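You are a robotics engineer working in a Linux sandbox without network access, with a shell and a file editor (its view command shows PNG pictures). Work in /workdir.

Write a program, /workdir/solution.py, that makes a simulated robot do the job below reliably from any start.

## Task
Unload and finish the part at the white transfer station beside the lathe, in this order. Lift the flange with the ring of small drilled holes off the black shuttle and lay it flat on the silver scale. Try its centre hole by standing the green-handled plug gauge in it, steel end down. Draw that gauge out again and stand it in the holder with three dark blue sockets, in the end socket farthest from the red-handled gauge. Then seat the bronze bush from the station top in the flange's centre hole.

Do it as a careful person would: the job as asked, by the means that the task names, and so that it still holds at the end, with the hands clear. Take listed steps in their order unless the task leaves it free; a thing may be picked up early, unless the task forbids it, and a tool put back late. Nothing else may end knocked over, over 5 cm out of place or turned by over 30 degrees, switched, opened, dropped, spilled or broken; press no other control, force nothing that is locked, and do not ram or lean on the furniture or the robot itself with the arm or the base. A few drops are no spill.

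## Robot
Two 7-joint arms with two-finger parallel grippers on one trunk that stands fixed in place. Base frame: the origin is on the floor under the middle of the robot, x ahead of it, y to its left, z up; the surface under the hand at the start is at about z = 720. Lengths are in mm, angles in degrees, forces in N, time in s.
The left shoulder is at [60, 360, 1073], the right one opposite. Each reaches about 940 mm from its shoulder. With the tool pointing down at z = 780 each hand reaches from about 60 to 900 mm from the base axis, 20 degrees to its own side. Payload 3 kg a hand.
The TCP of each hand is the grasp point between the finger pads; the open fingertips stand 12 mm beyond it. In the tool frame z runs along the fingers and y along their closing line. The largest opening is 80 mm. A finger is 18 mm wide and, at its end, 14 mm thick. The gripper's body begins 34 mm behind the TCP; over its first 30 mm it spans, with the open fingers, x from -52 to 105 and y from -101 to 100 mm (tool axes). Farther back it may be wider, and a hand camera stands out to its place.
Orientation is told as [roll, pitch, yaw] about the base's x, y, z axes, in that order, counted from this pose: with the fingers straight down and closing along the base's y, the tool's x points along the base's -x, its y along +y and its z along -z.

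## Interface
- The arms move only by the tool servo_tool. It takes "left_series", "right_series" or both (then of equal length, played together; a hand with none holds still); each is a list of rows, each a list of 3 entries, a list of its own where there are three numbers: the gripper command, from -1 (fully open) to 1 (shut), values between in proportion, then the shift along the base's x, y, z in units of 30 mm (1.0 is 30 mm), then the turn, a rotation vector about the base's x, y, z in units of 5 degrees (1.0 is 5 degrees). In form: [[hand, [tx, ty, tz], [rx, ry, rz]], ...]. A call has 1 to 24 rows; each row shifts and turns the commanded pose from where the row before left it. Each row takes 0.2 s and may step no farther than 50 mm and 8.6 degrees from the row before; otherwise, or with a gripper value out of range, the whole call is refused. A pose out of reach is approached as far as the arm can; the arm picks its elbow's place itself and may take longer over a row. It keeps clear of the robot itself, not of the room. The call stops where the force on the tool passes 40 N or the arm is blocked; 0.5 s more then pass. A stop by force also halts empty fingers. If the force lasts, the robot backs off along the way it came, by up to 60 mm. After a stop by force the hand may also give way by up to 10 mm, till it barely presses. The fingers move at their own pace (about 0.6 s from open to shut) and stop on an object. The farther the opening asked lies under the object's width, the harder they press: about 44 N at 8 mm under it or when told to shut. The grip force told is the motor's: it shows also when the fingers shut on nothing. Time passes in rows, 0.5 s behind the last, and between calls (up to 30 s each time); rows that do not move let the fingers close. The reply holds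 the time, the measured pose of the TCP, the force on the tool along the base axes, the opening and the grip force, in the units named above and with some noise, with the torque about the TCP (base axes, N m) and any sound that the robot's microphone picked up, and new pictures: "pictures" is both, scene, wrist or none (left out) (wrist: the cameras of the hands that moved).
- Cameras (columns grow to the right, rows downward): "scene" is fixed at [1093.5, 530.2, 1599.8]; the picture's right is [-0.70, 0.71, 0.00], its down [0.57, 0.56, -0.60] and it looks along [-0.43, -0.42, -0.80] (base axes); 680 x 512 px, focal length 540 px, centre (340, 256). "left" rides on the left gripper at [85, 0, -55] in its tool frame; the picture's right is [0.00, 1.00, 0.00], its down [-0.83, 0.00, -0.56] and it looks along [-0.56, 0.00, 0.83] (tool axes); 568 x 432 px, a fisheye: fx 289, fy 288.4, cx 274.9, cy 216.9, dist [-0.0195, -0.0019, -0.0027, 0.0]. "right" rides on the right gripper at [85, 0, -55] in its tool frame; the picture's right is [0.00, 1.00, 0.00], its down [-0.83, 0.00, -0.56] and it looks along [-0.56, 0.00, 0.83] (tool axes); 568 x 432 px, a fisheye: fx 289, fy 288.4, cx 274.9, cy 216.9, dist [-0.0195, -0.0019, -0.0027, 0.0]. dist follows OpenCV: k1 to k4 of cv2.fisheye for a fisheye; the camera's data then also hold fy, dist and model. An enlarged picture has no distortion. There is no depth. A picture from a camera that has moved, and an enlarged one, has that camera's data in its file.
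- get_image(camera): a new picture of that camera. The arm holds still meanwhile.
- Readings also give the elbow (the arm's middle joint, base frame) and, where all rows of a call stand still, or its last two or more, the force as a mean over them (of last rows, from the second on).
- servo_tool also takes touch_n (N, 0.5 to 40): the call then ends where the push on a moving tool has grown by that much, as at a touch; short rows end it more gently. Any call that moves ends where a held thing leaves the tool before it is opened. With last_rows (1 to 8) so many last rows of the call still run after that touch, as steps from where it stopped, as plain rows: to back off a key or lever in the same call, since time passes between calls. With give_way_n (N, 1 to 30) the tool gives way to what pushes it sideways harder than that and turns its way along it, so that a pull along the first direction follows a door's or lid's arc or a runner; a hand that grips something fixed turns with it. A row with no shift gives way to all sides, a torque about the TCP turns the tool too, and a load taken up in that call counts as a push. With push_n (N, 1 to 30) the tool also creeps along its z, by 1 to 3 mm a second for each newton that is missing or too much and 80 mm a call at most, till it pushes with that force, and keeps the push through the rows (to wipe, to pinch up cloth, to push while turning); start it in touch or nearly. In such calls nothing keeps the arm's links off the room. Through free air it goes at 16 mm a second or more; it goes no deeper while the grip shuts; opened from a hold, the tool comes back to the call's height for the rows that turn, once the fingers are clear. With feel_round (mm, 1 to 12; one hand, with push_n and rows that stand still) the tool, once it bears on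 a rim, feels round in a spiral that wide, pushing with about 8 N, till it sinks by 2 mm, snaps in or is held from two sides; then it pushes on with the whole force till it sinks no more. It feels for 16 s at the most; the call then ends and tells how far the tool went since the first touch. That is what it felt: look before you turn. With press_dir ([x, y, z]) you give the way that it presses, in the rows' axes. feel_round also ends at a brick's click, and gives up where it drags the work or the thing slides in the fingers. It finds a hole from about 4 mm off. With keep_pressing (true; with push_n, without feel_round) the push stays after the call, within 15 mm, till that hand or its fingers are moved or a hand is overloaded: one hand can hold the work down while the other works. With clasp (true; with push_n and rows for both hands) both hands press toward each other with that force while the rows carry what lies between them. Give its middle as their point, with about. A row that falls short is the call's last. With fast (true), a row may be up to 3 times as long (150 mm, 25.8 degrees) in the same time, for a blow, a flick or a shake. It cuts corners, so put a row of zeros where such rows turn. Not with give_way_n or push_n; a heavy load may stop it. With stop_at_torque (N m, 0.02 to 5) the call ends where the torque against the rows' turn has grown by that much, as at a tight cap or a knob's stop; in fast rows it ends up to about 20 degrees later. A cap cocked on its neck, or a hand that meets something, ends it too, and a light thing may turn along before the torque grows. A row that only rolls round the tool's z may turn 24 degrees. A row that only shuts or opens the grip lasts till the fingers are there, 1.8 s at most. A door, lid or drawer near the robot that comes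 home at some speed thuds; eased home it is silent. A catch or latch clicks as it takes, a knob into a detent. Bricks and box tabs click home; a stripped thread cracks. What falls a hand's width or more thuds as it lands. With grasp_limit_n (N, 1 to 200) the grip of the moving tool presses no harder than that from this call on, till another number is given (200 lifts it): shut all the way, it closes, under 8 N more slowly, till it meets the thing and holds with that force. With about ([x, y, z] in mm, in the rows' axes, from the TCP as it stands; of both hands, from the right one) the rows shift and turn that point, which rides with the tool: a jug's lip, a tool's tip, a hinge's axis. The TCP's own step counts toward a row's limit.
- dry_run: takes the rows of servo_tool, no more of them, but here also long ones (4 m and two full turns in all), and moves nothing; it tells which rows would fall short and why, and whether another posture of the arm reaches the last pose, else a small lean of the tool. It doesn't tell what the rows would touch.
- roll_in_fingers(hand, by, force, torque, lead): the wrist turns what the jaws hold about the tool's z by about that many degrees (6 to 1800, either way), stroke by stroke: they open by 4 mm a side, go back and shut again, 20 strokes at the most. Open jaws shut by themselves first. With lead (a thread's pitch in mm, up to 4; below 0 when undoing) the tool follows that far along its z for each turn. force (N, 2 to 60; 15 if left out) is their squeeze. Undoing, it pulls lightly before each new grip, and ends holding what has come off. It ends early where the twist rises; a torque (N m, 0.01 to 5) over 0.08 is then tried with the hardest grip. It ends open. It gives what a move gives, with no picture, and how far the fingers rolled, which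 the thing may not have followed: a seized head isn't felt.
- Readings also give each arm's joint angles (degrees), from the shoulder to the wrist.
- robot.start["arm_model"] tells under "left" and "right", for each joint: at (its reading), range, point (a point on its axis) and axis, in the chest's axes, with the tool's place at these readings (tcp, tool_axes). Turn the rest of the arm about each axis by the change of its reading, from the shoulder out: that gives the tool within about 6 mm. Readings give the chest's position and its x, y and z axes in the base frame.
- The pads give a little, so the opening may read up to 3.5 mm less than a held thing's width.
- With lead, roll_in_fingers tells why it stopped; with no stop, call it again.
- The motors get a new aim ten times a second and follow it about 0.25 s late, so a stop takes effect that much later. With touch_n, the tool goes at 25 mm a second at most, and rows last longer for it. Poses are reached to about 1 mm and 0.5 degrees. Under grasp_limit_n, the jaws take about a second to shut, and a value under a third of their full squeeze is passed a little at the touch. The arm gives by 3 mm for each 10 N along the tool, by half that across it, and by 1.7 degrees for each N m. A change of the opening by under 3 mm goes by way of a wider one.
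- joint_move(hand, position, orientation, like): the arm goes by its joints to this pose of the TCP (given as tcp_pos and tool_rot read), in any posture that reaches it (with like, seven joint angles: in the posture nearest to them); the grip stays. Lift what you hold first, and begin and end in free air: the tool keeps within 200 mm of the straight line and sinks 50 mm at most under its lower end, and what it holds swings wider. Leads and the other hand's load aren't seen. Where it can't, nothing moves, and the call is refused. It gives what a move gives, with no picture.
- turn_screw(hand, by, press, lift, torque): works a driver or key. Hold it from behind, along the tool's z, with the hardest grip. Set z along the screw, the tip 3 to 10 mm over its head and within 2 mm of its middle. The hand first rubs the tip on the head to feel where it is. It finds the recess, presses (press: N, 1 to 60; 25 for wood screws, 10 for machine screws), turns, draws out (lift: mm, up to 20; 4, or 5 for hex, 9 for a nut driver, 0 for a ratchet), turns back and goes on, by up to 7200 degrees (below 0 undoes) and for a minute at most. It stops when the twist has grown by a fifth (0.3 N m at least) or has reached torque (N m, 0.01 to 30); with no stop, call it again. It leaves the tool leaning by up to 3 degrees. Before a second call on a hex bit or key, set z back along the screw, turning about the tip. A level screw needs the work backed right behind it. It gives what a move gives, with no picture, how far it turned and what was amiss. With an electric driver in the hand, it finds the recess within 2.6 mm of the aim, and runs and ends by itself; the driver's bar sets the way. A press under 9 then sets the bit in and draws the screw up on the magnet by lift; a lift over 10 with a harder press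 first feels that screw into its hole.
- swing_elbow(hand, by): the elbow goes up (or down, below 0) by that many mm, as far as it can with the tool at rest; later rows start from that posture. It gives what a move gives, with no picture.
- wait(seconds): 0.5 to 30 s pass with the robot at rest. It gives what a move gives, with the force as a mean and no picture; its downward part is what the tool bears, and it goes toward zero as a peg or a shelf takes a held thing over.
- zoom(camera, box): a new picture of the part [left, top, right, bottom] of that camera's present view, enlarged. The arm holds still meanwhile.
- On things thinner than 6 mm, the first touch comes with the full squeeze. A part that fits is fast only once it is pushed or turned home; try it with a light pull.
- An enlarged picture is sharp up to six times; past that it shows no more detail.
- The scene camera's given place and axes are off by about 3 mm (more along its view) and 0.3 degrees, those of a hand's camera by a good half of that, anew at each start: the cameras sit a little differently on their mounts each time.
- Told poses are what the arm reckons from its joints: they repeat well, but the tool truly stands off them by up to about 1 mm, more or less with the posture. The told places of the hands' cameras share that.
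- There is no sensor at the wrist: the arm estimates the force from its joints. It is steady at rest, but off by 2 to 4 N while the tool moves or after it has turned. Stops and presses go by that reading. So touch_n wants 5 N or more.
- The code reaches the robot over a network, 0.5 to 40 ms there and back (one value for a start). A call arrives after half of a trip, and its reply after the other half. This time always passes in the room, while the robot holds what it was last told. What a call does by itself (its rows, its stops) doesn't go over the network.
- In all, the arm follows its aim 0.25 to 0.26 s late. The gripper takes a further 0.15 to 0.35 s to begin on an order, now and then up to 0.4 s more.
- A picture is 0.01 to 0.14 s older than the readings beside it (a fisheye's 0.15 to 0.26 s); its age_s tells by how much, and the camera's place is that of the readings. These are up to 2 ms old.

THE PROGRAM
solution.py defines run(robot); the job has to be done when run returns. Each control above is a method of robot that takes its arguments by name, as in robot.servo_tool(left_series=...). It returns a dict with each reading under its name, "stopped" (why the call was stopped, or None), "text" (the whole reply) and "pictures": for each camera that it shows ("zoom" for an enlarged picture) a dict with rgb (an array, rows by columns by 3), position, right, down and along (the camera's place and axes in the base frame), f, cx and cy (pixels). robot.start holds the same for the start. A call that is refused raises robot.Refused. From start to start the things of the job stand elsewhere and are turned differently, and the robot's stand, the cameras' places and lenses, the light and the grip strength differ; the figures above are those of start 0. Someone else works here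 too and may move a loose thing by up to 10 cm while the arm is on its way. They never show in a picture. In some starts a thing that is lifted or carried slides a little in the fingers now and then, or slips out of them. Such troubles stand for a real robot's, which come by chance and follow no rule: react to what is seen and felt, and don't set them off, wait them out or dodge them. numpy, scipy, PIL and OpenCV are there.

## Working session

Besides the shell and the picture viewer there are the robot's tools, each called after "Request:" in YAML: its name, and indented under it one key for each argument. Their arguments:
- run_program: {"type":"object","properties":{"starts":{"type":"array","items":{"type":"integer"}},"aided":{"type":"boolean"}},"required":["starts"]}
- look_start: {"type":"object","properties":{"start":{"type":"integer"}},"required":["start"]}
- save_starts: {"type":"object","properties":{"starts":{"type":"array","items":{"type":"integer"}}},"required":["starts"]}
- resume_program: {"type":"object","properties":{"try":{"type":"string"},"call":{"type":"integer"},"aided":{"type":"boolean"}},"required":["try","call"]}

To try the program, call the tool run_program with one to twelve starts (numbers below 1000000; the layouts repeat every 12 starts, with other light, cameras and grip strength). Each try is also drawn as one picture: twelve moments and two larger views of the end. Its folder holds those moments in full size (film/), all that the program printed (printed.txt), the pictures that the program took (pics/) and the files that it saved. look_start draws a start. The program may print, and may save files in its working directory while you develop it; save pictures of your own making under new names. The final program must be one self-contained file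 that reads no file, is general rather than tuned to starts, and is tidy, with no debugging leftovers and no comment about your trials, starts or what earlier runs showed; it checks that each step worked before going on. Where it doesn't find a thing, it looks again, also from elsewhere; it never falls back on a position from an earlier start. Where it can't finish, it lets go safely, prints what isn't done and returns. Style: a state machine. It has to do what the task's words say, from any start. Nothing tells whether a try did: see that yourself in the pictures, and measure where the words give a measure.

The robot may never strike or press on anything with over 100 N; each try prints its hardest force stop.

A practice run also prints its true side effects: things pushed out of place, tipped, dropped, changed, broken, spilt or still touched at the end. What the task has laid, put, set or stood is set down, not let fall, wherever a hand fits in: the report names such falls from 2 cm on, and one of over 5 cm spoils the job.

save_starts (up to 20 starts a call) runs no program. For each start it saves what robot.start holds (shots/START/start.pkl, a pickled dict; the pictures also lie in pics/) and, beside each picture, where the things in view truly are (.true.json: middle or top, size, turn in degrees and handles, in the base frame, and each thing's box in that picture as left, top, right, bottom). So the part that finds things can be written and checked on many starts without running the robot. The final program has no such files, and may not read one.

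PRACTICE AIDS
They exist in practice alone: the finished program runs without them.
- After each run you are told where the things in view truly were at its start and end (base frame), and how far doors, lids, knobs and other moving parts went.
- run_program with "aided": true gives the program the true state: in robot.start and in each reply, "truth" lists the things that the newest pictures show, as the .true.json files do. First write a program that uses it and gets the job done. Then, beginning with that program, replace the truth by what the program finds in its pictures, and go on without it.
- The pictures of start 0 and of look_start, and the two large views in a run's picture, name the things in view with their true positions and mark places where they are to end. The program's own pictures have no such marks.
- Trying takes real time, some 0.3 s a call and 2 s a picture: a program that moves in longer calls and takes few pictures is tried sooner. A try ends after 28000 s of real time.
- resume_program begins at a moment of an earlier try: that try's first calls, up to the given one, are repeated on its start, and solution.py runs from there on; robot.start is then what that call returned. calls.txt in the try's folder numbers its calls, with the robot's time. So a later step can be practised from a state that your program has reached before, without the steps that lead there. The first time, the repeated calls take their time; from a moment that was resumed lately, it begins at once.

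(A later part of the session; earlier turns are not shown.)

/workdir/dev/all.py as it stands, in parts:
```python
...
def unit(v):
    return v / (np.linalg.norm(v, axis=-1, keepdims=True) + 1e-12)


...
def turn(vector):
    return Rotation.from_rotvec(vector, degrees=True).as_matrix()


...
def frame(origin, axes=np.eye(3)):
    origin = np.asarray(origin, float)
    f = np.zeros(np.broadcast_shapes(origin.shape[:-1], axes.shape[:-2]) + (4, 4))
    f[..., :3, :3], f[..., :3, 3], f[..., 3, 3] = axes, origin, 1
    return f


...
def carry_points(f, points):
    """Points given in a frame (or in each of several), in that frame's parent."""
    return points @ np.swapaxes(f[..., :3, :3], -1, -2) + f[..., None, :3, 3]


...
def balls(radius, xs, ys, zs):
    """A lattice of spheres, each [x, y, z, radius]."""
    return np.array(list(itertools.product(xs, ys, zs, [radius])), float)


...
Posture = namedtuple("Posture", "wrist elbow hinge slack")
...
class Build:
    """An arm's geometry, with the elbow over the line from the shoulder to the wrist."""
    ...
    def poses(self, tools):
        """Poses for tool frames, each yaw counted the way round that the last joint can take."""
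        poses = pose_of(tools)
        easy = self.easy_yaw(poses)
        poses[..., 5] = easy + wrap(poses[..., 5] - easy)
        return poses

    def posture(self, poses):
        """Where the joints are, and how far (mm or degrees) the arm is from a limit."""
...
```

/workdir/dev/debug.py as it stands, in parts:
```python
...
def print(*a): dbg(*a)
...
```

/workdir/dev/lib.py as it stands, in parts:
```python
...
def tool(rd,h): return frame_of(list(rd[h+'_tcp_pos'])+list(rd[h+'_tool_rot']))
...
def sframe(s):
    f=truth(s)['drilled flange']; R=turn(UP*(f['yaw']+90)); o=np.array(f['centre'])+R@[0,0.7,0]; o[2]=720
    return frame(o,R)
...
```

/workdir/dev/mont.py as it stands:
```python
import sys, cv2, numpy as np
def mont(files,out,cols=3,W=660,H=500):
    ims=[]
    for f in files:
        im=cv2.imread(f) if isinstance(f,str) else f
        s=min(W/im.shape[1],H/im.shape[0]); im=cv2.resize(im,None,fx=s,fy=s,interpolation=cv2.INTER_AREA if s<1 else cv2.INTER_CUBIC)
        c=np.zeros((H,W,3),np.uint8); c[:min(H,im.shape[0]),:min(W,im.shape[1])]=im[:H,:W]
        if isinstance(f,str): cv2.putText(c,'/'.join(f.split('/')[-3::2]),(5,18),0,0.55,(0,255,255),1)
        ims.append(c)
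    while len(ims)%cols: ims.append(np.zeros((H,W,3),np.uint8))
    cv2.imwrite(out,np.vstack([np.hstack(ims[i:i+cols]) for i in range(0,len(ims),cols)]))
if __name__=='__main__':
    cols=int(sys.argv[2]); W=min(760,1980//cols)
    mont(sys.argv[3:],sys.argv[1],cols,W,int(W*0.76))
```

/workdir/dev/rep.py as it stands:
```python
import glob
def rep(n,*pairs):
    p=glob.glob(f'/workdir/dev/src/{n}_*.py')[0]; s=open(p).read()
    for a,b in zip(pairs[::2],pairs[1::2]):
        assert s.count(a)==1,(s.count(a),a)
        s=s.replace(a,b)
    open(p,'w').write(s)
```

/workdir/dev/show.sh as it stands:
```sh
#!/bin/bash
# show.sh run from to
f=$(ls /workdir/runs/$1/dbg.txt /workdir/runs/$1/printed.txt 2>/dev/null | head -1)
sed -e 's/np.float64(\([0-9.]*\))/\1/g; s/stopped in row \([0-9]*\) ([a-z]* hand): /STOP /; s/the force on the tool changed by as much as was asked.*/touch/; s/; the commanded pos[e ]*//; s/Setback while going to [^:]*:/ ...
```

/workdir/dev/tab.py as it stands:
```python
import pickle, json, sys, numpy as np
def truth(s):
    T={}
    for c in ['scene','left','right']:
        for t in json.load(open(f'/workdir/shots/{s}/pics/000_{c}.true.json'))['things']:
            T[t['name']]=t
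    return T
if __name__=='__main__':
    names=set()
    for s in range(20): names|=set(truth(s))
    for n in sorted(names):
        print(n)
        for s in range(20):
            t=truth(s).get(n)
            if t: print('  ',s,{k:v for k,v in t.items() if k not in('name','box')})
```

```bash
cd /workdir/dev; P=../runs/009_start5/pics; python3 mont.py a.png 2 $P/029_right.png $P/028_scene.png $P/031_right.png $P/032_scene.png; W=170 bash show.sh 009_start5 0 31 | tail -22; grep -h "TRUTH moved" ../runs/009_*/printed.txt | grep -v "green\|bush" | cut -c1-150 | head -20
```

```text
== #0 t=0 cpu=1 survey [flange -> scale] left at [483. -44.2 1008. 0. 0. -0. ] w 80.0
 review #4: flange [788.2 -301.8 797.4] tilt 12.6 err [-1.8 -0.8 -0.6] tt 15 g1.4
 review #4: scale [789. -545.9 729. ] tilt 0.0 err [-1. 1.1 0. ] tt 0 g1.4
 review #4: red gauge [311. -491.1 785.5] tilt 0.0 err [1. 0.9 0.5] tt 0 g1.3
 review #4: G [375.6 -415. 777.5] tilt 0.0 err [0.6 1. 0.5] tt 0 g1.2
 review #4: holder [311.3 -432.4 736.5] tilt 0.0 err [1.3 0.6 0.5] tt 0 g1.3
 review #0: bush [305.1 -649.2 734. ] tilt 0.0 err [2.1 -0.2 0. ] tt 0 g1.6
== #4 t=11 cpu=7 locate [flange -> scale] right at [530.4 -401.9 975.1 0.3 0. 90.3] w 80.0
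 plan right hold [0. 51.5 20. 0. 0. 0. ] pose [737.4 -310.3 801.3 -0. 12.6 100.4] spot None cost 33.8 (0.3s)
 plan right hold [0. 51.5 20. 0. 0. 0. ] pose [737.8 -298.6 800.5 -0.2 13.7 90.1] spot None cost 33.7 (0.4s)
== #6 t=20 cpu=8 approach [flange -> scale] right at [788.6 -305.2 974.9 0.3 0. 100.6] w 80.0
 inspect #9 flange [789.4 -298.9 797.3] tilt 13.9 err [-0.6 2.1 -0.7] tt 15 [0.76, 0.81]
== #9 t=24 cpu=8 grip [flange -> scale] right at [738.3 -298.8 846.3 -0.1 13.8 90.3] w 80.0
 #13 right {'touch_n': 10.0} [737.6, -298.8, 800.3] [-0.8, 13.8, 90.1] F [-0.1, -1.1, 0.6] w 80.0 
== #20 t=45 cpu=8 carry [flange -> scale] right at [737.2 -298.3 847.9 0.1 13.6 90.2] w 75.3
 hold #23 [-0.3 51.2 20. 0. 0. -0. ] flange [788.9 -407.2 825.2] tilt 7.4 err [-1.1 0.8 0.2] tt 8 [0.82, 0.78]
 TRUTH moved parts scale [790.0, -547.0, 729.0] -> [717.0, -528.0, 729.0] tilt 0
== #24 t=51 cpu=9 align [flange -> scale] right at [737.7 -553.6 805.2 0.6 -0.3 98. ] w 75.3
 hold #25 [-0.1 50.9 20. 0. 0. -0. ] flange [788.1 -546.4 800.7] tilt 0.7 err [-0.9 -0.4 0.7] tt 1 [0.79, 0.78]
== #31 t=58 cpu=10 lower [flange -> scale] right at [739.1 -553.4 762.4 0.5 0. 98. ] w 75.3
      TRUTH moved drilled flange [784.0, -130.0, 754.0] -> [782.0, -125.0, 754.0] tilt 0
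      TRUTH moved drilled flange [719.0, -32.0, 754.0] -> [725.0, -33.0, 754.0] tilt 0
      TRUTH moved drilled flange [725.0, -33.0, 754.0] -> [733.0, -46.0, 754.0] tilt 0
      TRUTH moved drilled flange [795.0, -195.0, 754.0] -> [799.0, -194.0, 754.0] tilt 0
      TRUTH moved drilled flange [799.0, -194.0, 754.0] -> [798.0, -191.0, 754.0] tilt 0
      TRUTH moved drilled flange [798.0, -191.0, 754.0] -> [797.0, -184.0, 754.0] tilt 0
      TRUTH moved drilled flange [798.0, -181.0, 754.0] -> [797.0, -167.0, 754.0] tilt 0
      TRUTH moved drilled flange [797.0, -167.0, 754.0] -> [797.0, -164.0, 754.0] tilt 0
      TRUTH moved drilled flange [797.0, -164.0, 754.0] -> [792.0, -166.0, 754.0] tilt 0
      TRUTH moved drilled flange [865.0, 102.0, 754.0] -> [871.0, 108.0, 754.0] tilt 0
      TRUTH moved parts scale [628.0, -551.0, 729.0] -> [682.0, -526.0, 729.0] tilt 0
      TRUTH moved drilled flange [681.0, -526.0, 754.0] -> [681.0, -529.0, 754.0] tilt 0
      TRUTH moved drilled flange [682.0, -528.0, 754.0] -> [681.0, -531.0, 754.0] tilt 0
      TRUTH moved parts scale [790.0, -547.0, 729.0] -> [717.0, -528.0, 729.0] tilt 0
      TRUTH moved drilled flange [882.0, 168.0, 754.0] -> [886.0, 168.0, 754.0] tilt 0
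      TRUTH moved drilled flange [886.0, 168.0, 754.0] -> [881.0, 169.0, 754.0] tilt 0
      TRUTH moved drilled flange [878.0, 158.0, 754.0] -> [875.0, 157.0, 754.0] tilt 0
      TRUTH moved drilled flange [875.0, 157.0, 754.0] -> [870.0, 160.0, 754.0] tilt 0
      TRUTH moved drilled flange [869.0, 160.0, 754.0] -> [864.0, 163.0, 754.0] tilt 0
      TRUTH moved drilled flange [862.0, 164.0, 754.0] -> [861.0, 165.0, 757.0] tilt 5
```

View /workdir/dev/a.png

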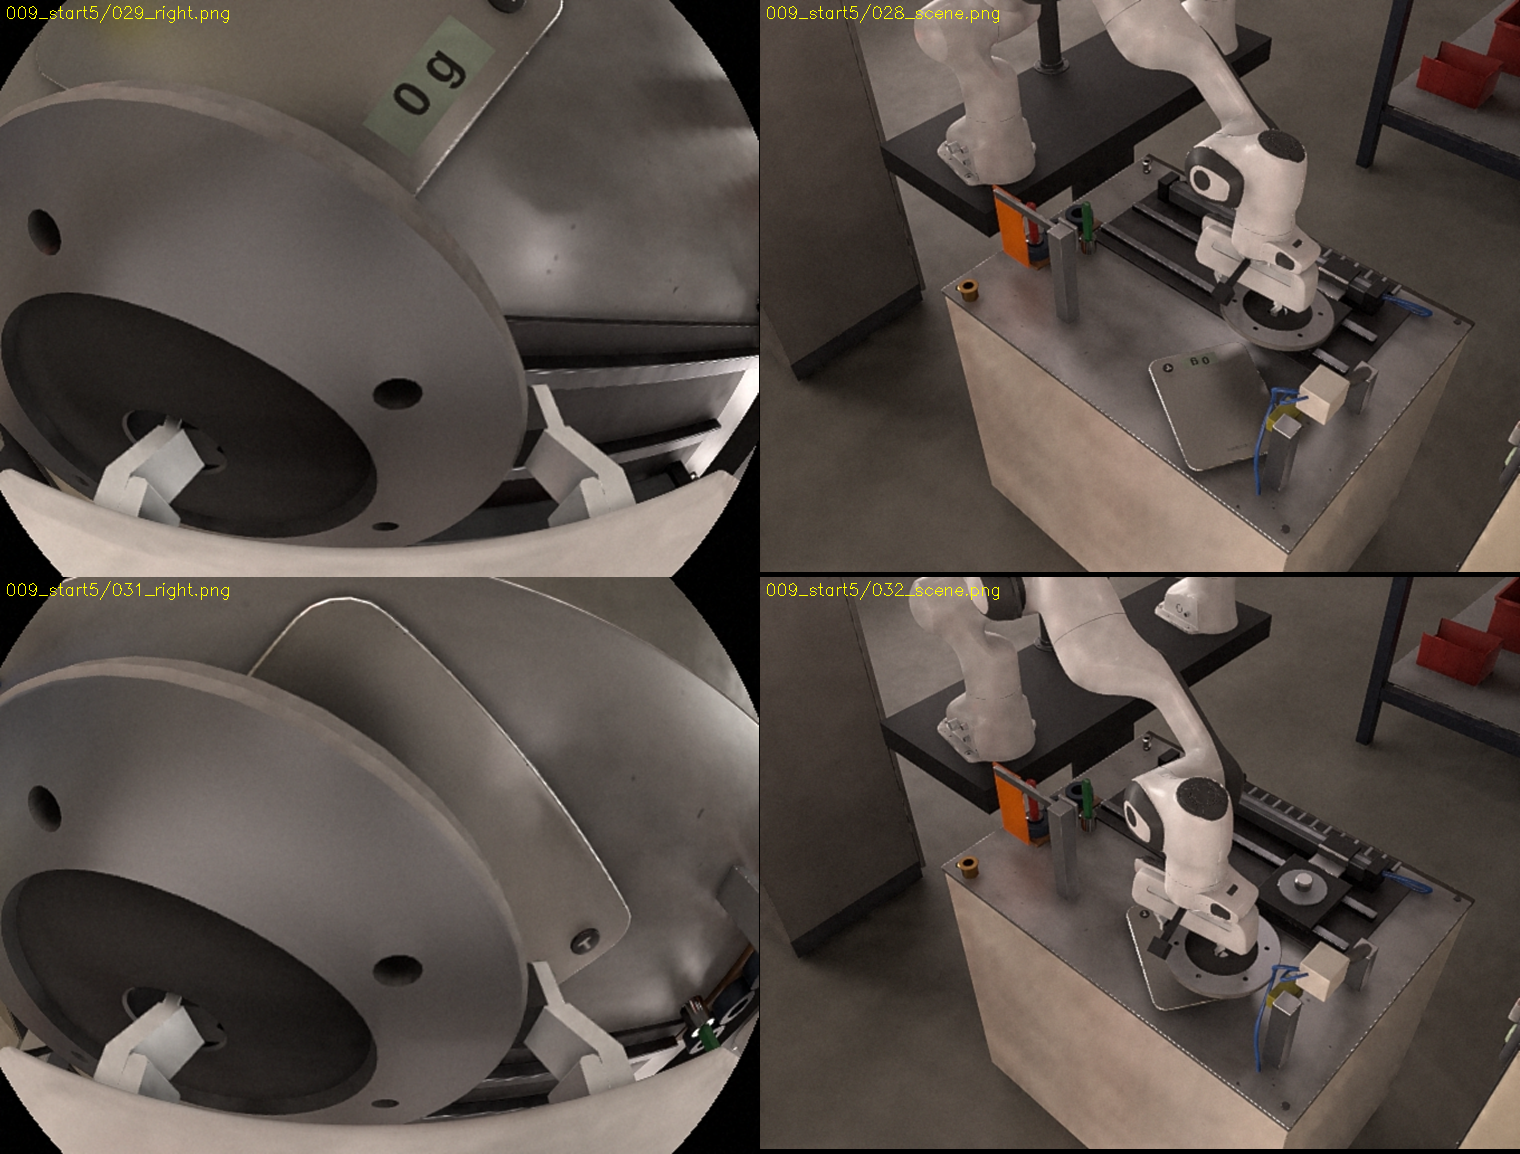

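```bash
cd /workdir/dev; python3 - <<'EOF'
import pickle,glob,re,collections
C=collections.Counter(); ex={}
for f in sorted(glob.glob('../runs/01[0-3]*/log.pkl'))+['../runs/009_start6/log.pkl','../runs/009_start0/log.pkl','../runs/009_start8/log.pkl']:
    try: d=pickle.load(open(f,'rb'))
    except Exception as e: print(f,e); continue
    L=d[1] if isinstance(d,tuple) else d
    for e in L:
        if e[0]=='call':
            for l in e[4]['text'].split('\n'):
                k=re.sub(r'-?[\d.]+','N',l)[:200].replace('left','H').replace('right','H'); C[k]+=1; ex[k]=(f,e[1])
for k,v in C.most_common(): 
    if not k.startswith(('H_','pics','chest')): print(v,k,ex[k])
EOF
cat cmds.py; python3 cmds.py 009_start6 60 100 | cut -c1-200 | head -30
```

```text
416 clock: N ('../runs/013_start1/log.pkl', 306)
414 H joints allow a turn about the tool's z of: [N, N] ('../runs/013_start1/log.pkl', 306)
158 stops so far: N ('../runs/013_start1/log.pkl', 306)
98 hardest press of base, trunk or arm so far: N N ('../runs/012_start1/log.pkl', 278)
96 N times; it has an f, cx and cy of its own ('../runs/013_start1/log.pkl', 305)
64 taken ('../runs/013_start1/log.pkl', 303)
44 the H forearm leant on something, up to N N ('../runs/013_start1/log.pkl', 270)
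35 stopped in row N (H hand): the force on the tool changed by as much as was asked; the commanded pose now lies on the row's line, as far along as the tool got ('../runs/013_start1/log.pkl', 296)
26 stopped in row N (H hand): the arm was blocked (forearm on something outside); the commanded pose is now the measured one ('../runs/013_start1/log.pkl', 242)
2 stopped in row N (H hand): the arm was blocked; the commanded pose is now the measured one ('../runs/013_start1/log.pkl', 265)
from lib import *
np.set_printoptions(precision=1)
st,L=pickle.load(open(f'/workdir/runs/{sys.argv[1]}/log.pkl','rb'))
C={h:np.array(st[h+'_tcp_pos']) for h in('left','right')}; M=dict(C)
for e in L:
    if e[0]!='call' or e[2]!='servo_tool': continue
    _,n,k,kw,r=e; h='left' if 'left_series' in kw else 'right'; rows=kw[h+'_series']
    d=30*np.sum([x[1] for x in rows],0); C[h]=C[h]+d; m=np.array(r[h+'_tcp_pos'])
    B=Build(np.array([60,360*(1 if h=='left' else -1),1073.]),1 if h=='left' else -1)
    el=B.posture(B.poses(tool(r,h))).elbow
    if int(sys.argv[2])<=n<=int(sys.argv[3]): print(n,h[0],len(rows),'cmd',d,'moved',m-M[h],'err',m-C[h],'STOP' if r['stopped'] else '','elbow err',np.rint(el-r[h+'_elbow']))
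    M[h]=m
    if r['stopped']: C[h]=m
```

```bash
cd /workdir/dev; python3 - <<'EOF'
import pickle,glob,re,collections
for f in sorted(glob.glob('../runs/01[0-3]*/log.pkl')):
    st,L=pickle.load(open(f,'rb'))
    out=[(e[1],re.findall(r'leant on something, up to [\d.]+|blocked[^;]*',e[4]['text']),e[4].get('right_elbow')) for e in L if e[0]=='call' and ('leant' in e[4]['text'] or 'blocked' in e[4]['text'])]
    print(f,len(out),out[:2],out[-1:])
print([e for e in L if e[0]=='call'][-1][4])
EOF
grep -n "fell short\|blocked" ../runs/009_start{6,8,0}/printed.txt | cut -c1-250 | head
```

```text
../runs/010_start1/log.pkl 0 [] []
../runs/011_start1/log.pkl 0 [] []
../runs/012_start1/log.pkl 30 [(148, ['leant on something, up to 45', 'blocked (forearm on something outside)'], [315.0, -195.1, 1193.9]), (149, ['leant on something, up to 26', 'blocked (forearm on something outside)'], [313.9, -195.2, 1194.9])] [(245, ['leant on something, up to 14'], [333.1, -211.0, 1175.0])]
../runs/013_start1/log.pkl 14 [(222, ['leant on something, up to 8'], [335.9, -266.1, 1220.0]), (223, ['leant on something, up to 37', 'blocked'], [337.0, -265.0, 1218.0])] [(270, ['leant on something, up to 9'], [349.8, -269.0, 1191.9])]
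{'stopped': None, 'text': "clock: 378.1\nleft_tcp_pos: [549.2, 537.8, 1083.0]\nleft_tool_rot: [-0.6, 0.0, 0.1]\nleft_contact_force: [-1.0, -9.1, 0.0]\nleft_moment: [0.89, 0.27, -0.57]\nleft_width: 79.9\nleft_gripper_force: 0.1\nleft_joint angles: [-2.9, -5.3, -16.8, 122.7, -1.1, 62.5, -19.0]\nleft_elbow: [108.0, 385.9, 1395.0]\nright_tcp_pos: [765.3, -134.5, 796.6]\nright_tool_rot: [-4.7, 16.1, 103.0]\nright_contact_force: [-1.5, -0.5, -1.3]\nright_moment: [0.07, -0.23, -0.08]\nright_width: 35.1\nright_gripper_force: 24.5\nright_joint angles: [15.1, 54.4, 7.3, 77.3, -30.1, 49.5, -64.4]\nright_elbow: [351.1, -269.9, 1191.0]\nright joints allow a turn about the tool's z of: [210.0, -150.0]\nchest position: [0.0, -0.2, 1073.2]\nchest axes: [[1.0, 0.0, 0.0], [0.0, 1.0, 0.0], [0.0, 0.0, 1.0]]\nstops so far: 3", 'clock': 378.1, 'left_tcp_pos': [549.2, 537.8, 1083.0], 'left_tool_rot': [-0.6, 0.0, 0.1], 'left_contact_force': [-1.0, -9.1, 0.0], 'left_moment': [0.89, 0.27, -0.57], 'left_width': 79.9, 'left_gripper_force': 0.1, 'left_joint angles': [-2.9, -5.3, -16.8, 122.7, -1.1, 62.5, -19.0], 'left_elbow': [108.0, 385.9, 1395.0], 'right_tcp_pos': [765.3, -134.5, 796.6], 'right_tool_rot': [-4.7, 16.1, 103.0], 'right_contact_force': [-1.5, -0.5, -1.3], 'right_moment': [0.07, -0.23, -0.08], 'right_width': 35.1, 'right_gripper_force': 24.5, 'right_joint angles': [15.1, 54.4, 7.3, 77.3, -30.1, 49.5, -64.4], 'right_elbow': [351.1, -269.9, 1191.0], "right joints allow a turn about the tool's z of": [210.0, -150.0], 'chest position': [0.0, -0.2, 1073.2], 'chest axes': [[1.0, 0.0, 0.0], [0.0, 1.0, 0.0], [0.0, 0.0, 1.0]], 'stops so far': 3}
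../runs/009_start6/printed.txt:133:Setback while going to seat the bush in the flange: the left arm did not get through (it fell short).
../runs/009_start6/printed.txt:137:Setback while going to seat the bush in the flange: the left arm did not get through (it fell short).
../runs/009_start6/printed.txt:141:Setback while going to seat the bush in the flange: the left arm did not get through (it fell short).
../runs/009_start6/printed.txt:145:Setback while going to seat the bush in the flange: the left arm did not get through (it fell short).
../runs/009_start6/printed.txt:149:Setback while going to seat the bush in the flange: the left arm did not get through (it fell short).
../runs/009_start6/printed.txt:153:Setback while going to seat the bush in the flange: the left arm did not get through (it fell short).
../runs/009_start6/printed.txt:157:Setback while going to seat the bush in the flange: the left arm did not get through (it fell short).
../runs/009_start6/printed.txt:161:Setback while going to seat the bush in the flange: the left arm did not get through (it fell short).
../runs/009_start8/printed.txt:58:Setback while going to stand the green gauge in the flange's centre hole: the left arm did not get through (it fell short).
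../runs/009_start8/printed.txt:62:Setback while going to stand the green gauge in the flange's centre hole: the left arm did not get through (it fell short).
```

```bash
cd /workdir/dev; cat > t20.py <<'EOF'
from lib import *
np.set_printoptions(precision=0)
for run in ('012_start1','013_start1'):
    st,L=pickle.load(open(f'../runs/{run}/log.pkl','rb'))
    B=Build(np.array([60,-360,1073.]),-1)
    for e in L:
        if e[0]=='call' and e[2]=='servo_tool':
            r=e[4]; lean=re.findall(r'leant on something, up to ([\d.]+)',r['text'])
            if (run[2]=='2' and 140<=e[1]<=153) or (run[2]=='3' and (216<=e[1]<=226 or e[1] in (106,107,108,150,180))):
                p=B.poses(tool(r,'right')); P=B.posture(p)
                print(e[1],p,'q',np.array(r['right_joint angles']),'elb',np.array(r['right_elbow']),'model',P.elbow,'wrist',P.wrist,'slack %.0f'%P.slack,lean,(r['stopped'] or '')[30:60])
print(st['arm_model']['right']['range'])
EOF
python3 t20.py; ls ../runs/012_start1/film
```

```text
00_167s.png
01_177s.png
02_197s.png
03_208s.png
04_219s.png
05_231s.png
06_256s.png
07_270s.png
08_287s.png
09_303s.png
10_336s.png
11_341s.pngTraceback (most recent call last):
  File "/workdir/dev/t20.py", line 8, in <module>
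    r=e[4]; lean=re.findall(r'leant on something, up to ([\d.]+)',r['text'])
                 ^^
NameError: name 're' is not defined. Did you mean: 'e'? Or did you forget to import 're'?
```

View /workdir/runs/012_start1/film.png

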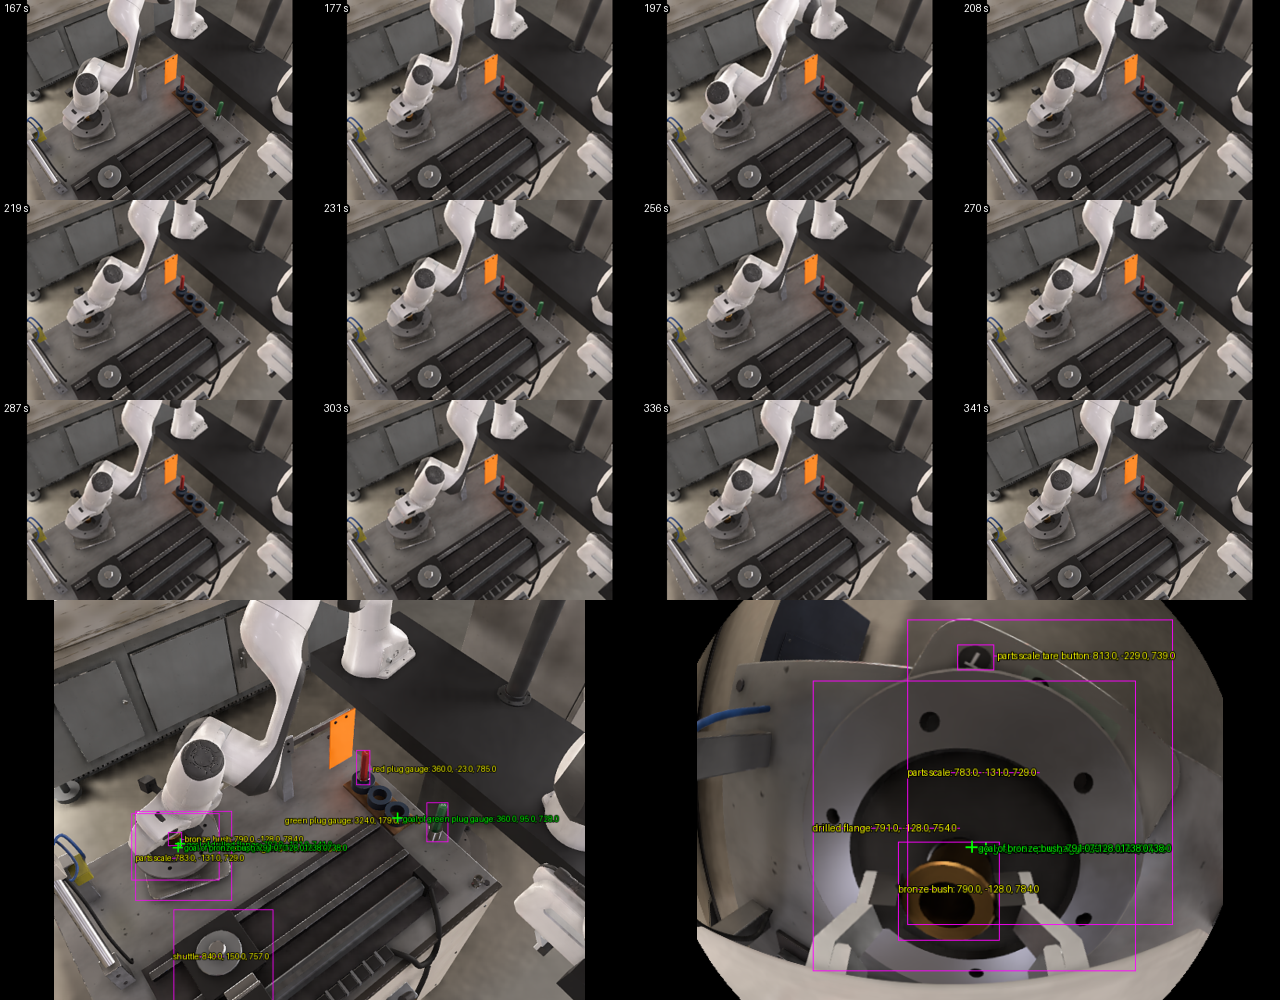

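```bash
cd /workdir/dev; sed -i '1a import re' t20.py; sed -i "s/'slack %.0f'%P.slack,/'slack %.0f room %.0f'%(P.slack,Planner(B,placed(STATION_SOLIDS[2:],sframe(1)),35).room(p[None])[0]),/; s/'q',np.array(r\['right_joint angles'\]),//" t20.py; python3 t20.py
```

```text
140 [ 780. -130.  795.  -13.   22.   99.] elb [ 325. -202. 1179.] model [ 346. -248. 1185.] wrist [ 662. -125.  986.] slack 34 room 34 [] 
141 [ 780. -131.  796.  -13.   22.   99.] elb [ 325. -202. 1181.] model [ 345. -249. 1186.] wrist [ 661. -126.  987.] slack 34 room 34 [] 
142 [ 779. -130.  796.  -13.   22.  100.] elb [ 325. -202. 1181.] model [ 345. -249. 1187.] wrist [ 660. -127.  986.] slack 34 room 34 [] 
143 [ 780. -130.  795.  -13.   22.   99.] elb [ 325. -202. 1179.] model [ 346. -249. 1185.] wrist [ 661. -125.  986.] slack 35 room 35 [] 
147 [ 780. -130.  795.  -13.   22.   99.] elb [ 325. -202. 1179.] model [ 346. -249. 1185.] wrist [ 661. -125.  986.] slack 34 room 34 [] 
148 [ 776. -130.  799.  -21.   20.   96.] elb [ 315. -195. 1194.] model [ 341. -256. 1202.] wrist [ 646. -142.  982.] slack 26 room 26 ['45']  the arm was blocked (forearm 
149 [ 777. -128.  800.  -21.   20.   96.] elb [ 314. -195. 1195.] model [ 341. -256. 1203.] wrist [ 646. -142.  982.] slack 25 room 25 ['26']  the arm was blocked (forearm 
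150 [ 778. -128.  801.  -22.   20.   96.] elb [ 314. -195. 1194.] model [ 341. -256. 1203.] wrist [ 646. -142.  983.] slack 25 room 25 ['30']  the arm was blocked (forearm 
151 [ 778. -125.  803.  -22.   20.   95.] elb [ 313. -193. 1195.] model [ 340. -255. 1204.] wrist [ 646. -141.  984.] slack 25 room 25 ['33']  the arm was blocked (forearm 
152 [ 788. -114.  808.  -24.   19.   95.] elb [ 315. -192. 1188.] model [ 342. -251. 1196.] wrist [ 652. -131.  987.] slack 25 room 25 ['46']  the arm was blocked (forearm 
153 [ 783. -120.  806.  -25.   20.   94.] elb [ 312. -189. 1192.] model [ 341. -254. 1201.] wrist [ 647. -138.  984.] slack 24 room 24 ['45'] : the arm was blocked (forearm
106 [ 773. -133.  802.  -12.   20.  100.] elb [ 345. -261. 1198.] model [ 342. -253. 1198.] wrist [ 656. -134.  993.] slack 32 room 32 [] 
107 [ 773. -133.  797.  -12.   20.  100.] elb [ 346. -260. 1195.] model [ 343. -253. 1196.] wrist [ 656. -135.  989.] slack 32 room 32 []  the force on the tool changed
108 [ 773. -134.  799.  -13.   19.  100.] elb [ 345. -262. 1199.] model [ 342. -255. 1199.] wrist [ 654. -138.  990.] slack 31 room 31 [] 
150 [ 766. -134.  801.  -13.   20.  100.] elb [ 342. -262. 1205.] model [ 339. -255. 1205.] wrist [ 648. -138.  992.] slack 31 room 31 [] 
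180 [ 764. -135.  795.  -14.   19.  100.] elb [ 342. -262. 1206.] model [ 340. -257. 1206.] wrist [ 644. -144.  985.] slack 28 room 28 [] 
217 [ 766. -134.  799.   -2.   19.  104.] elb [ 352. -263. 1184.] model [ 346. -248. 1185.] wrist [ 670. -122. 1003.] slack 43 room 43 [] 
218 [ 765. -135.  799.   -2.   19.  104.] elb [ 351. -263. 1184.] model [ 346. -249. 1186.] wrist [ 669. -123. 1002.] slack 43 room 43 [] 
219 [ 764. -134.  800.   -2.   19.  104.] elb [ 352. -264. 1185.] model [ 346. -249. 1186.] wrist [ 670. -123. 1004.] slack 43 room 43 [] 
220 [ 766. -134.  799.   -3.   19.  104.] elb [ 352. -264. 1184.] model [ 346. -249. 1186.] wrist [ 670. -124. 1002.] slack 42 room 42 [] 
221 [ 764. -135.  798.   -2.   19.  104.] elb [ 351. -264. 1185.] model [ 346. -249. 1186.] wrist [ 669. -124. 1002.] slack 42 room 42 [] 
222 [ 754. -139.  800.  -15.   18.  100.] elb [ 336. -266. 1220.] model [ 334. -261. 1220.] wrist [ 633. -153.  990.] slack 25 room 25 ['8'] 
223 [ 757. -139.  799.  -16.   18.   99.] elb [ 337. -265. 1218.] model [ 335. -261. 1218.] wrist [ 635. -154.  987.] slack 25 room 25 ['37']  the arm was blocked; the comm
224 [ 754. -139.  801.  -15.   18.  100.] elb [ 335. -265. 1221.] model [ 334. -261. 1221.] wrist [ 633. -153.  990.] slack 25 room 25 ['14'] 
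225 [ 762. -136.  801.  -15.   18.  100.] elb [ 339. -264. 1214.] model [ 337. -259. 1214.] wrist [ 640. -149.  990.] slack 26 room 26 ['6'] 
226 [ 762. -136.  797.  -15.   18.  100.] elb [ 340. -264. 1212.] model [ 338. -259. 1212.] wrist [ 640. -149.  986.] slack 26 room 26 [] 
[[-164.0, 164.0], [-99.0, 99.0], [-164.0, 164.0], [6.0, 174.0], [-164.0, 164.0], [-33.0, 179.0], [-209.0, 119.0]]
```

```bash
cd /workdir/dev; cat > t21.py <<'EOF'
from lib import *
import re
np.set_printoptions(precision=0)
def fk(st,h,q):
    m=st['arm_model'][h]; T=frame(st['chest position']); out=[]
    for a,p,ax,qq in zip(m['at'],m['point'],m['axis'],q):
        p=np.array(p);ax=np.array(ax); out.append((carry_points(T,p[None])[0],T[:3,:3]@ax))
        T=T@frame(p,turn(ax*(qq-a)))@frame(-p)
    return out
if __name__=='__main__':
  for run,ns in (('012_start1',(143,148,150,152,153)),('013_start1',(107,180,222,223,225,226))):
    st,L=pickle.load(open(f'../runs/{run}/log.pkl','rb'))
    B=Build(np.array([60,-360,1073.]),-1); C=carry_points(sframe(1),balls(0,(-336,-298),(-282,-247),[198])[:,:3])
    for e in L:
        if e[0]=='call' and e[1] in ns:
            r=e[4]; lean=re.findall(r'leant on something, up to ([\d.]+)',r['text']); J=fk(st,'right',r['right_joint angles'])
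            P=B.posture(B.poses(tool(r,'right'))); w,hg=J[5]; hg=hg*np.sign(hg@P.hinge); bk=J[4][1]*np.sign(J[4][1]@(P.elbow-w)); R=np.c_[hg,bk,np.cross(hg,bk)]
            print(e[1],lean,'w err',P.wrist-w,'hinge',hg*100,P.hinge*100,'back',bk*100,unit(P.elbow-P.wrist)*100,'post',*((C-w)@R))
EOF
python3 t21.py; python3 mont.py a.png 2 ../runs/012_start1/film/05_231s.png ../runs/009_start5/film/06_120s.png
```

```text
143 [] w err [  9. -11.   7.] hinge [ 52. -74.  43.] [ 66. -62.  42.] back [-73. -13.  67.] [-80. -31.  51.] post [-90.  69. 114.] [-116.   65.   91.] [-70.  42.  98.] [-96.  37.  74.]
148 ['45'] w err [ 15. -14.  11.] hinge [ 55. -69.  47.] [ 73. -49.  48.] back [-70.  -7.  72.] [-78. -29.  56.] post [-91.  50.  89.] [-115.   48.   64.] [-70.  24.  72.] [-95.  22.  46.]
150 ['30'] w err [ 16. -15.  12.] hinge [ 55. -69.  47.] [ 73. -49.  49.] back [-70.  -6.  71.] [-78. -29.  56.] post [-91.  50.  89.] [-115.   48.   64.] [-70.  24.  72.] [-94.  22.  47.]
152 ['46'] w err [ 15. -14.  11.] hinge [ 55. -68.  48.] [ 72. -48.  50.] back [-72.  -8.  69.] [-79. -31.  53.] post [-90.  57.  99.] [-114.   54.   74.] [-69.  30.  83.] [-93.  27.  57.]
153 ['45'] w err [ 18. -14.  12.] hinge [ 56. -66.  50.] [ 74. -43.  52.] back [-70.  -6.  71.] [-78. -29.  55.] post [-91.  51.  88.] [-115.   49.   62.] [-70.  24.  71.] [-93.  22.  45.]
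107 [] w err [-2.  2. -1.] hinge [ 67. -63.  39.] [ 65. -65.  39.] back [-67. -28.  69.] [-80. -30.  53.] post [-133.   52.   91.] [-155.   42.   65.] [-108.   26.   78.] [-130.   17.   53.]
180 [] w err [-1.  1. -1.] hinge [ 69. -61.  40.] [ 68. -62.  40.] back [-64. -26.  72.] [-78. -29.  56.] post [-132.   38.   76.] [-153.   29.   50.] [-106.   14.   64.] [-127.    5.   37.]
222 ['8'] w err [-1.  2. -0.] hinge [ 70. -59.  40.] [ 69. -61.  40.] back [-62. -24.  74.] [-76. -28.  59.] post [-133.   22.   67.] [-153.   14.   40.] [-106.   -1.   54.] [-127.  -10.   27.]
223 ['37'] w err [-0.  1. -1.] hinge [ 70. -59.  40.] [ 70. -59.  41.] back [-63. -24.  74.] [-76. -27.  59.] post [-134.   25.   65.] [-154.   17.   38.] [-107.    1.   52.] [-127.   -7.   25.]
225 ['6'] w err [-1.  1. -1.] hinge [ 69. -60.  40.] [ 68. -62.  40.] back [-64. -25.  73.] [-77. -28.  57.] post [-134.   30.   74.] [-156.   21.   47.] [-108.    6.   61.] [-129.   -3.   34.]
226 [] w err [-1.  1. -1.] hinge [ 69. -60.  40.] [ 68. -61.  40.] back [-63. -25.  73.] [-77. -28.  57.] post [-133.   32.   71.] [-154.   24.   45.] [-106.    8.   58.] [-127.   -1.   32.]
```

View /workdir/dev/a.png

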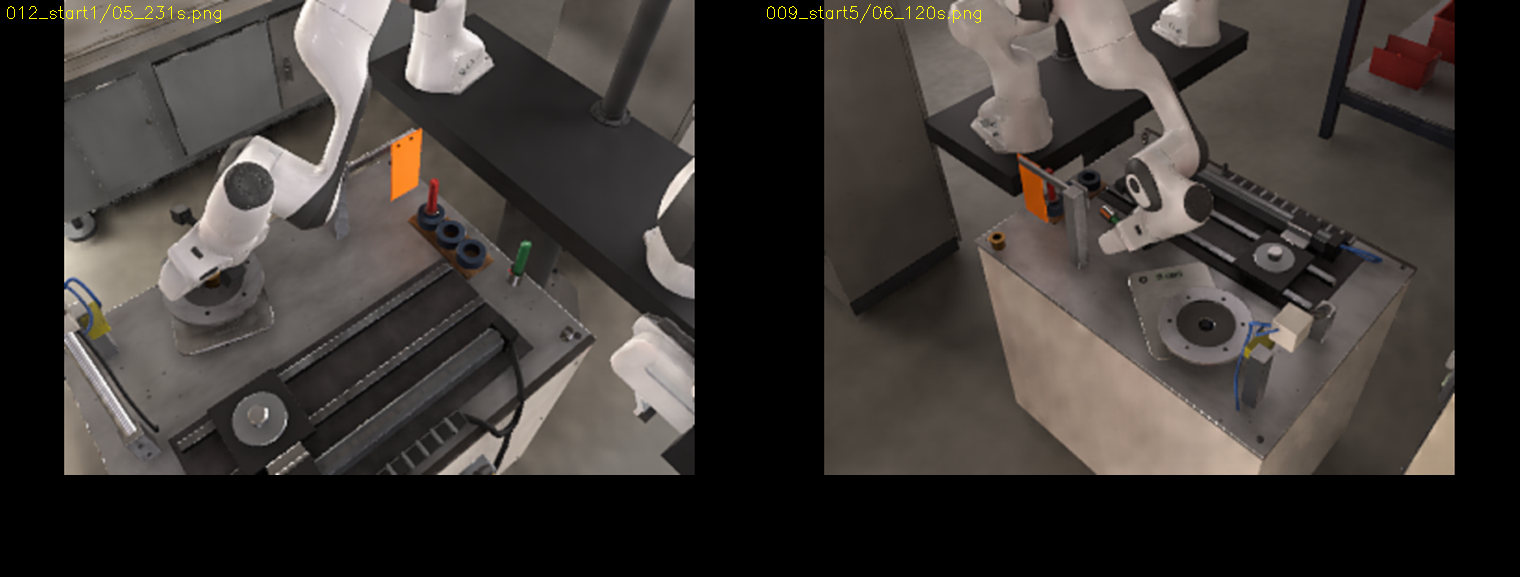

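```bash
cd /workdir/dev; python3 - <<'EOF'
from rep import rep
rep(50,"Posture(wrist, elbow, hinge * self.side, slack)","Posture(wrist, elbow, hinge, slack)")
EOF
python3 - <<'EOF'
import pickle
d=pickle.load(open('/workdir/runs/009_start6/log.pkl','rb'))
print(type(d),len(d)); 
import collections
print(collections.Counter((e[0],len(e)) for e in d))
for e in d:
    if e[0]=='call': print(e[:3],list(e[4].keys())[:3]); break
for e in d:
    if e[0]=='view': print(e[:3],e[3].keys(),type(e[4]), e[4].keys() if hasattr(e[4],'keys') else len(e[4])); break
EOF
python3 mont.py a.png 3 ../runs/009_start6/film/0[1235]*.png ../runs/009_start7/film/0[25]*.png
```

```text
<class 'tuple'> 2Traceback (most recent call last):
  File "<stdin>", line 5, in <module>
    self.update(iterable, **kwds)
    ~~~~~~~~~~~^^^^^^^^^^^^^^^^^^
    _count_elements(self, iterable)
    ~~~~~~~~~~~~~~~^^^^^^^^^^^^^^^^
  File "<stdin>", line 5, in <genexpr>
KeyError: 0
```

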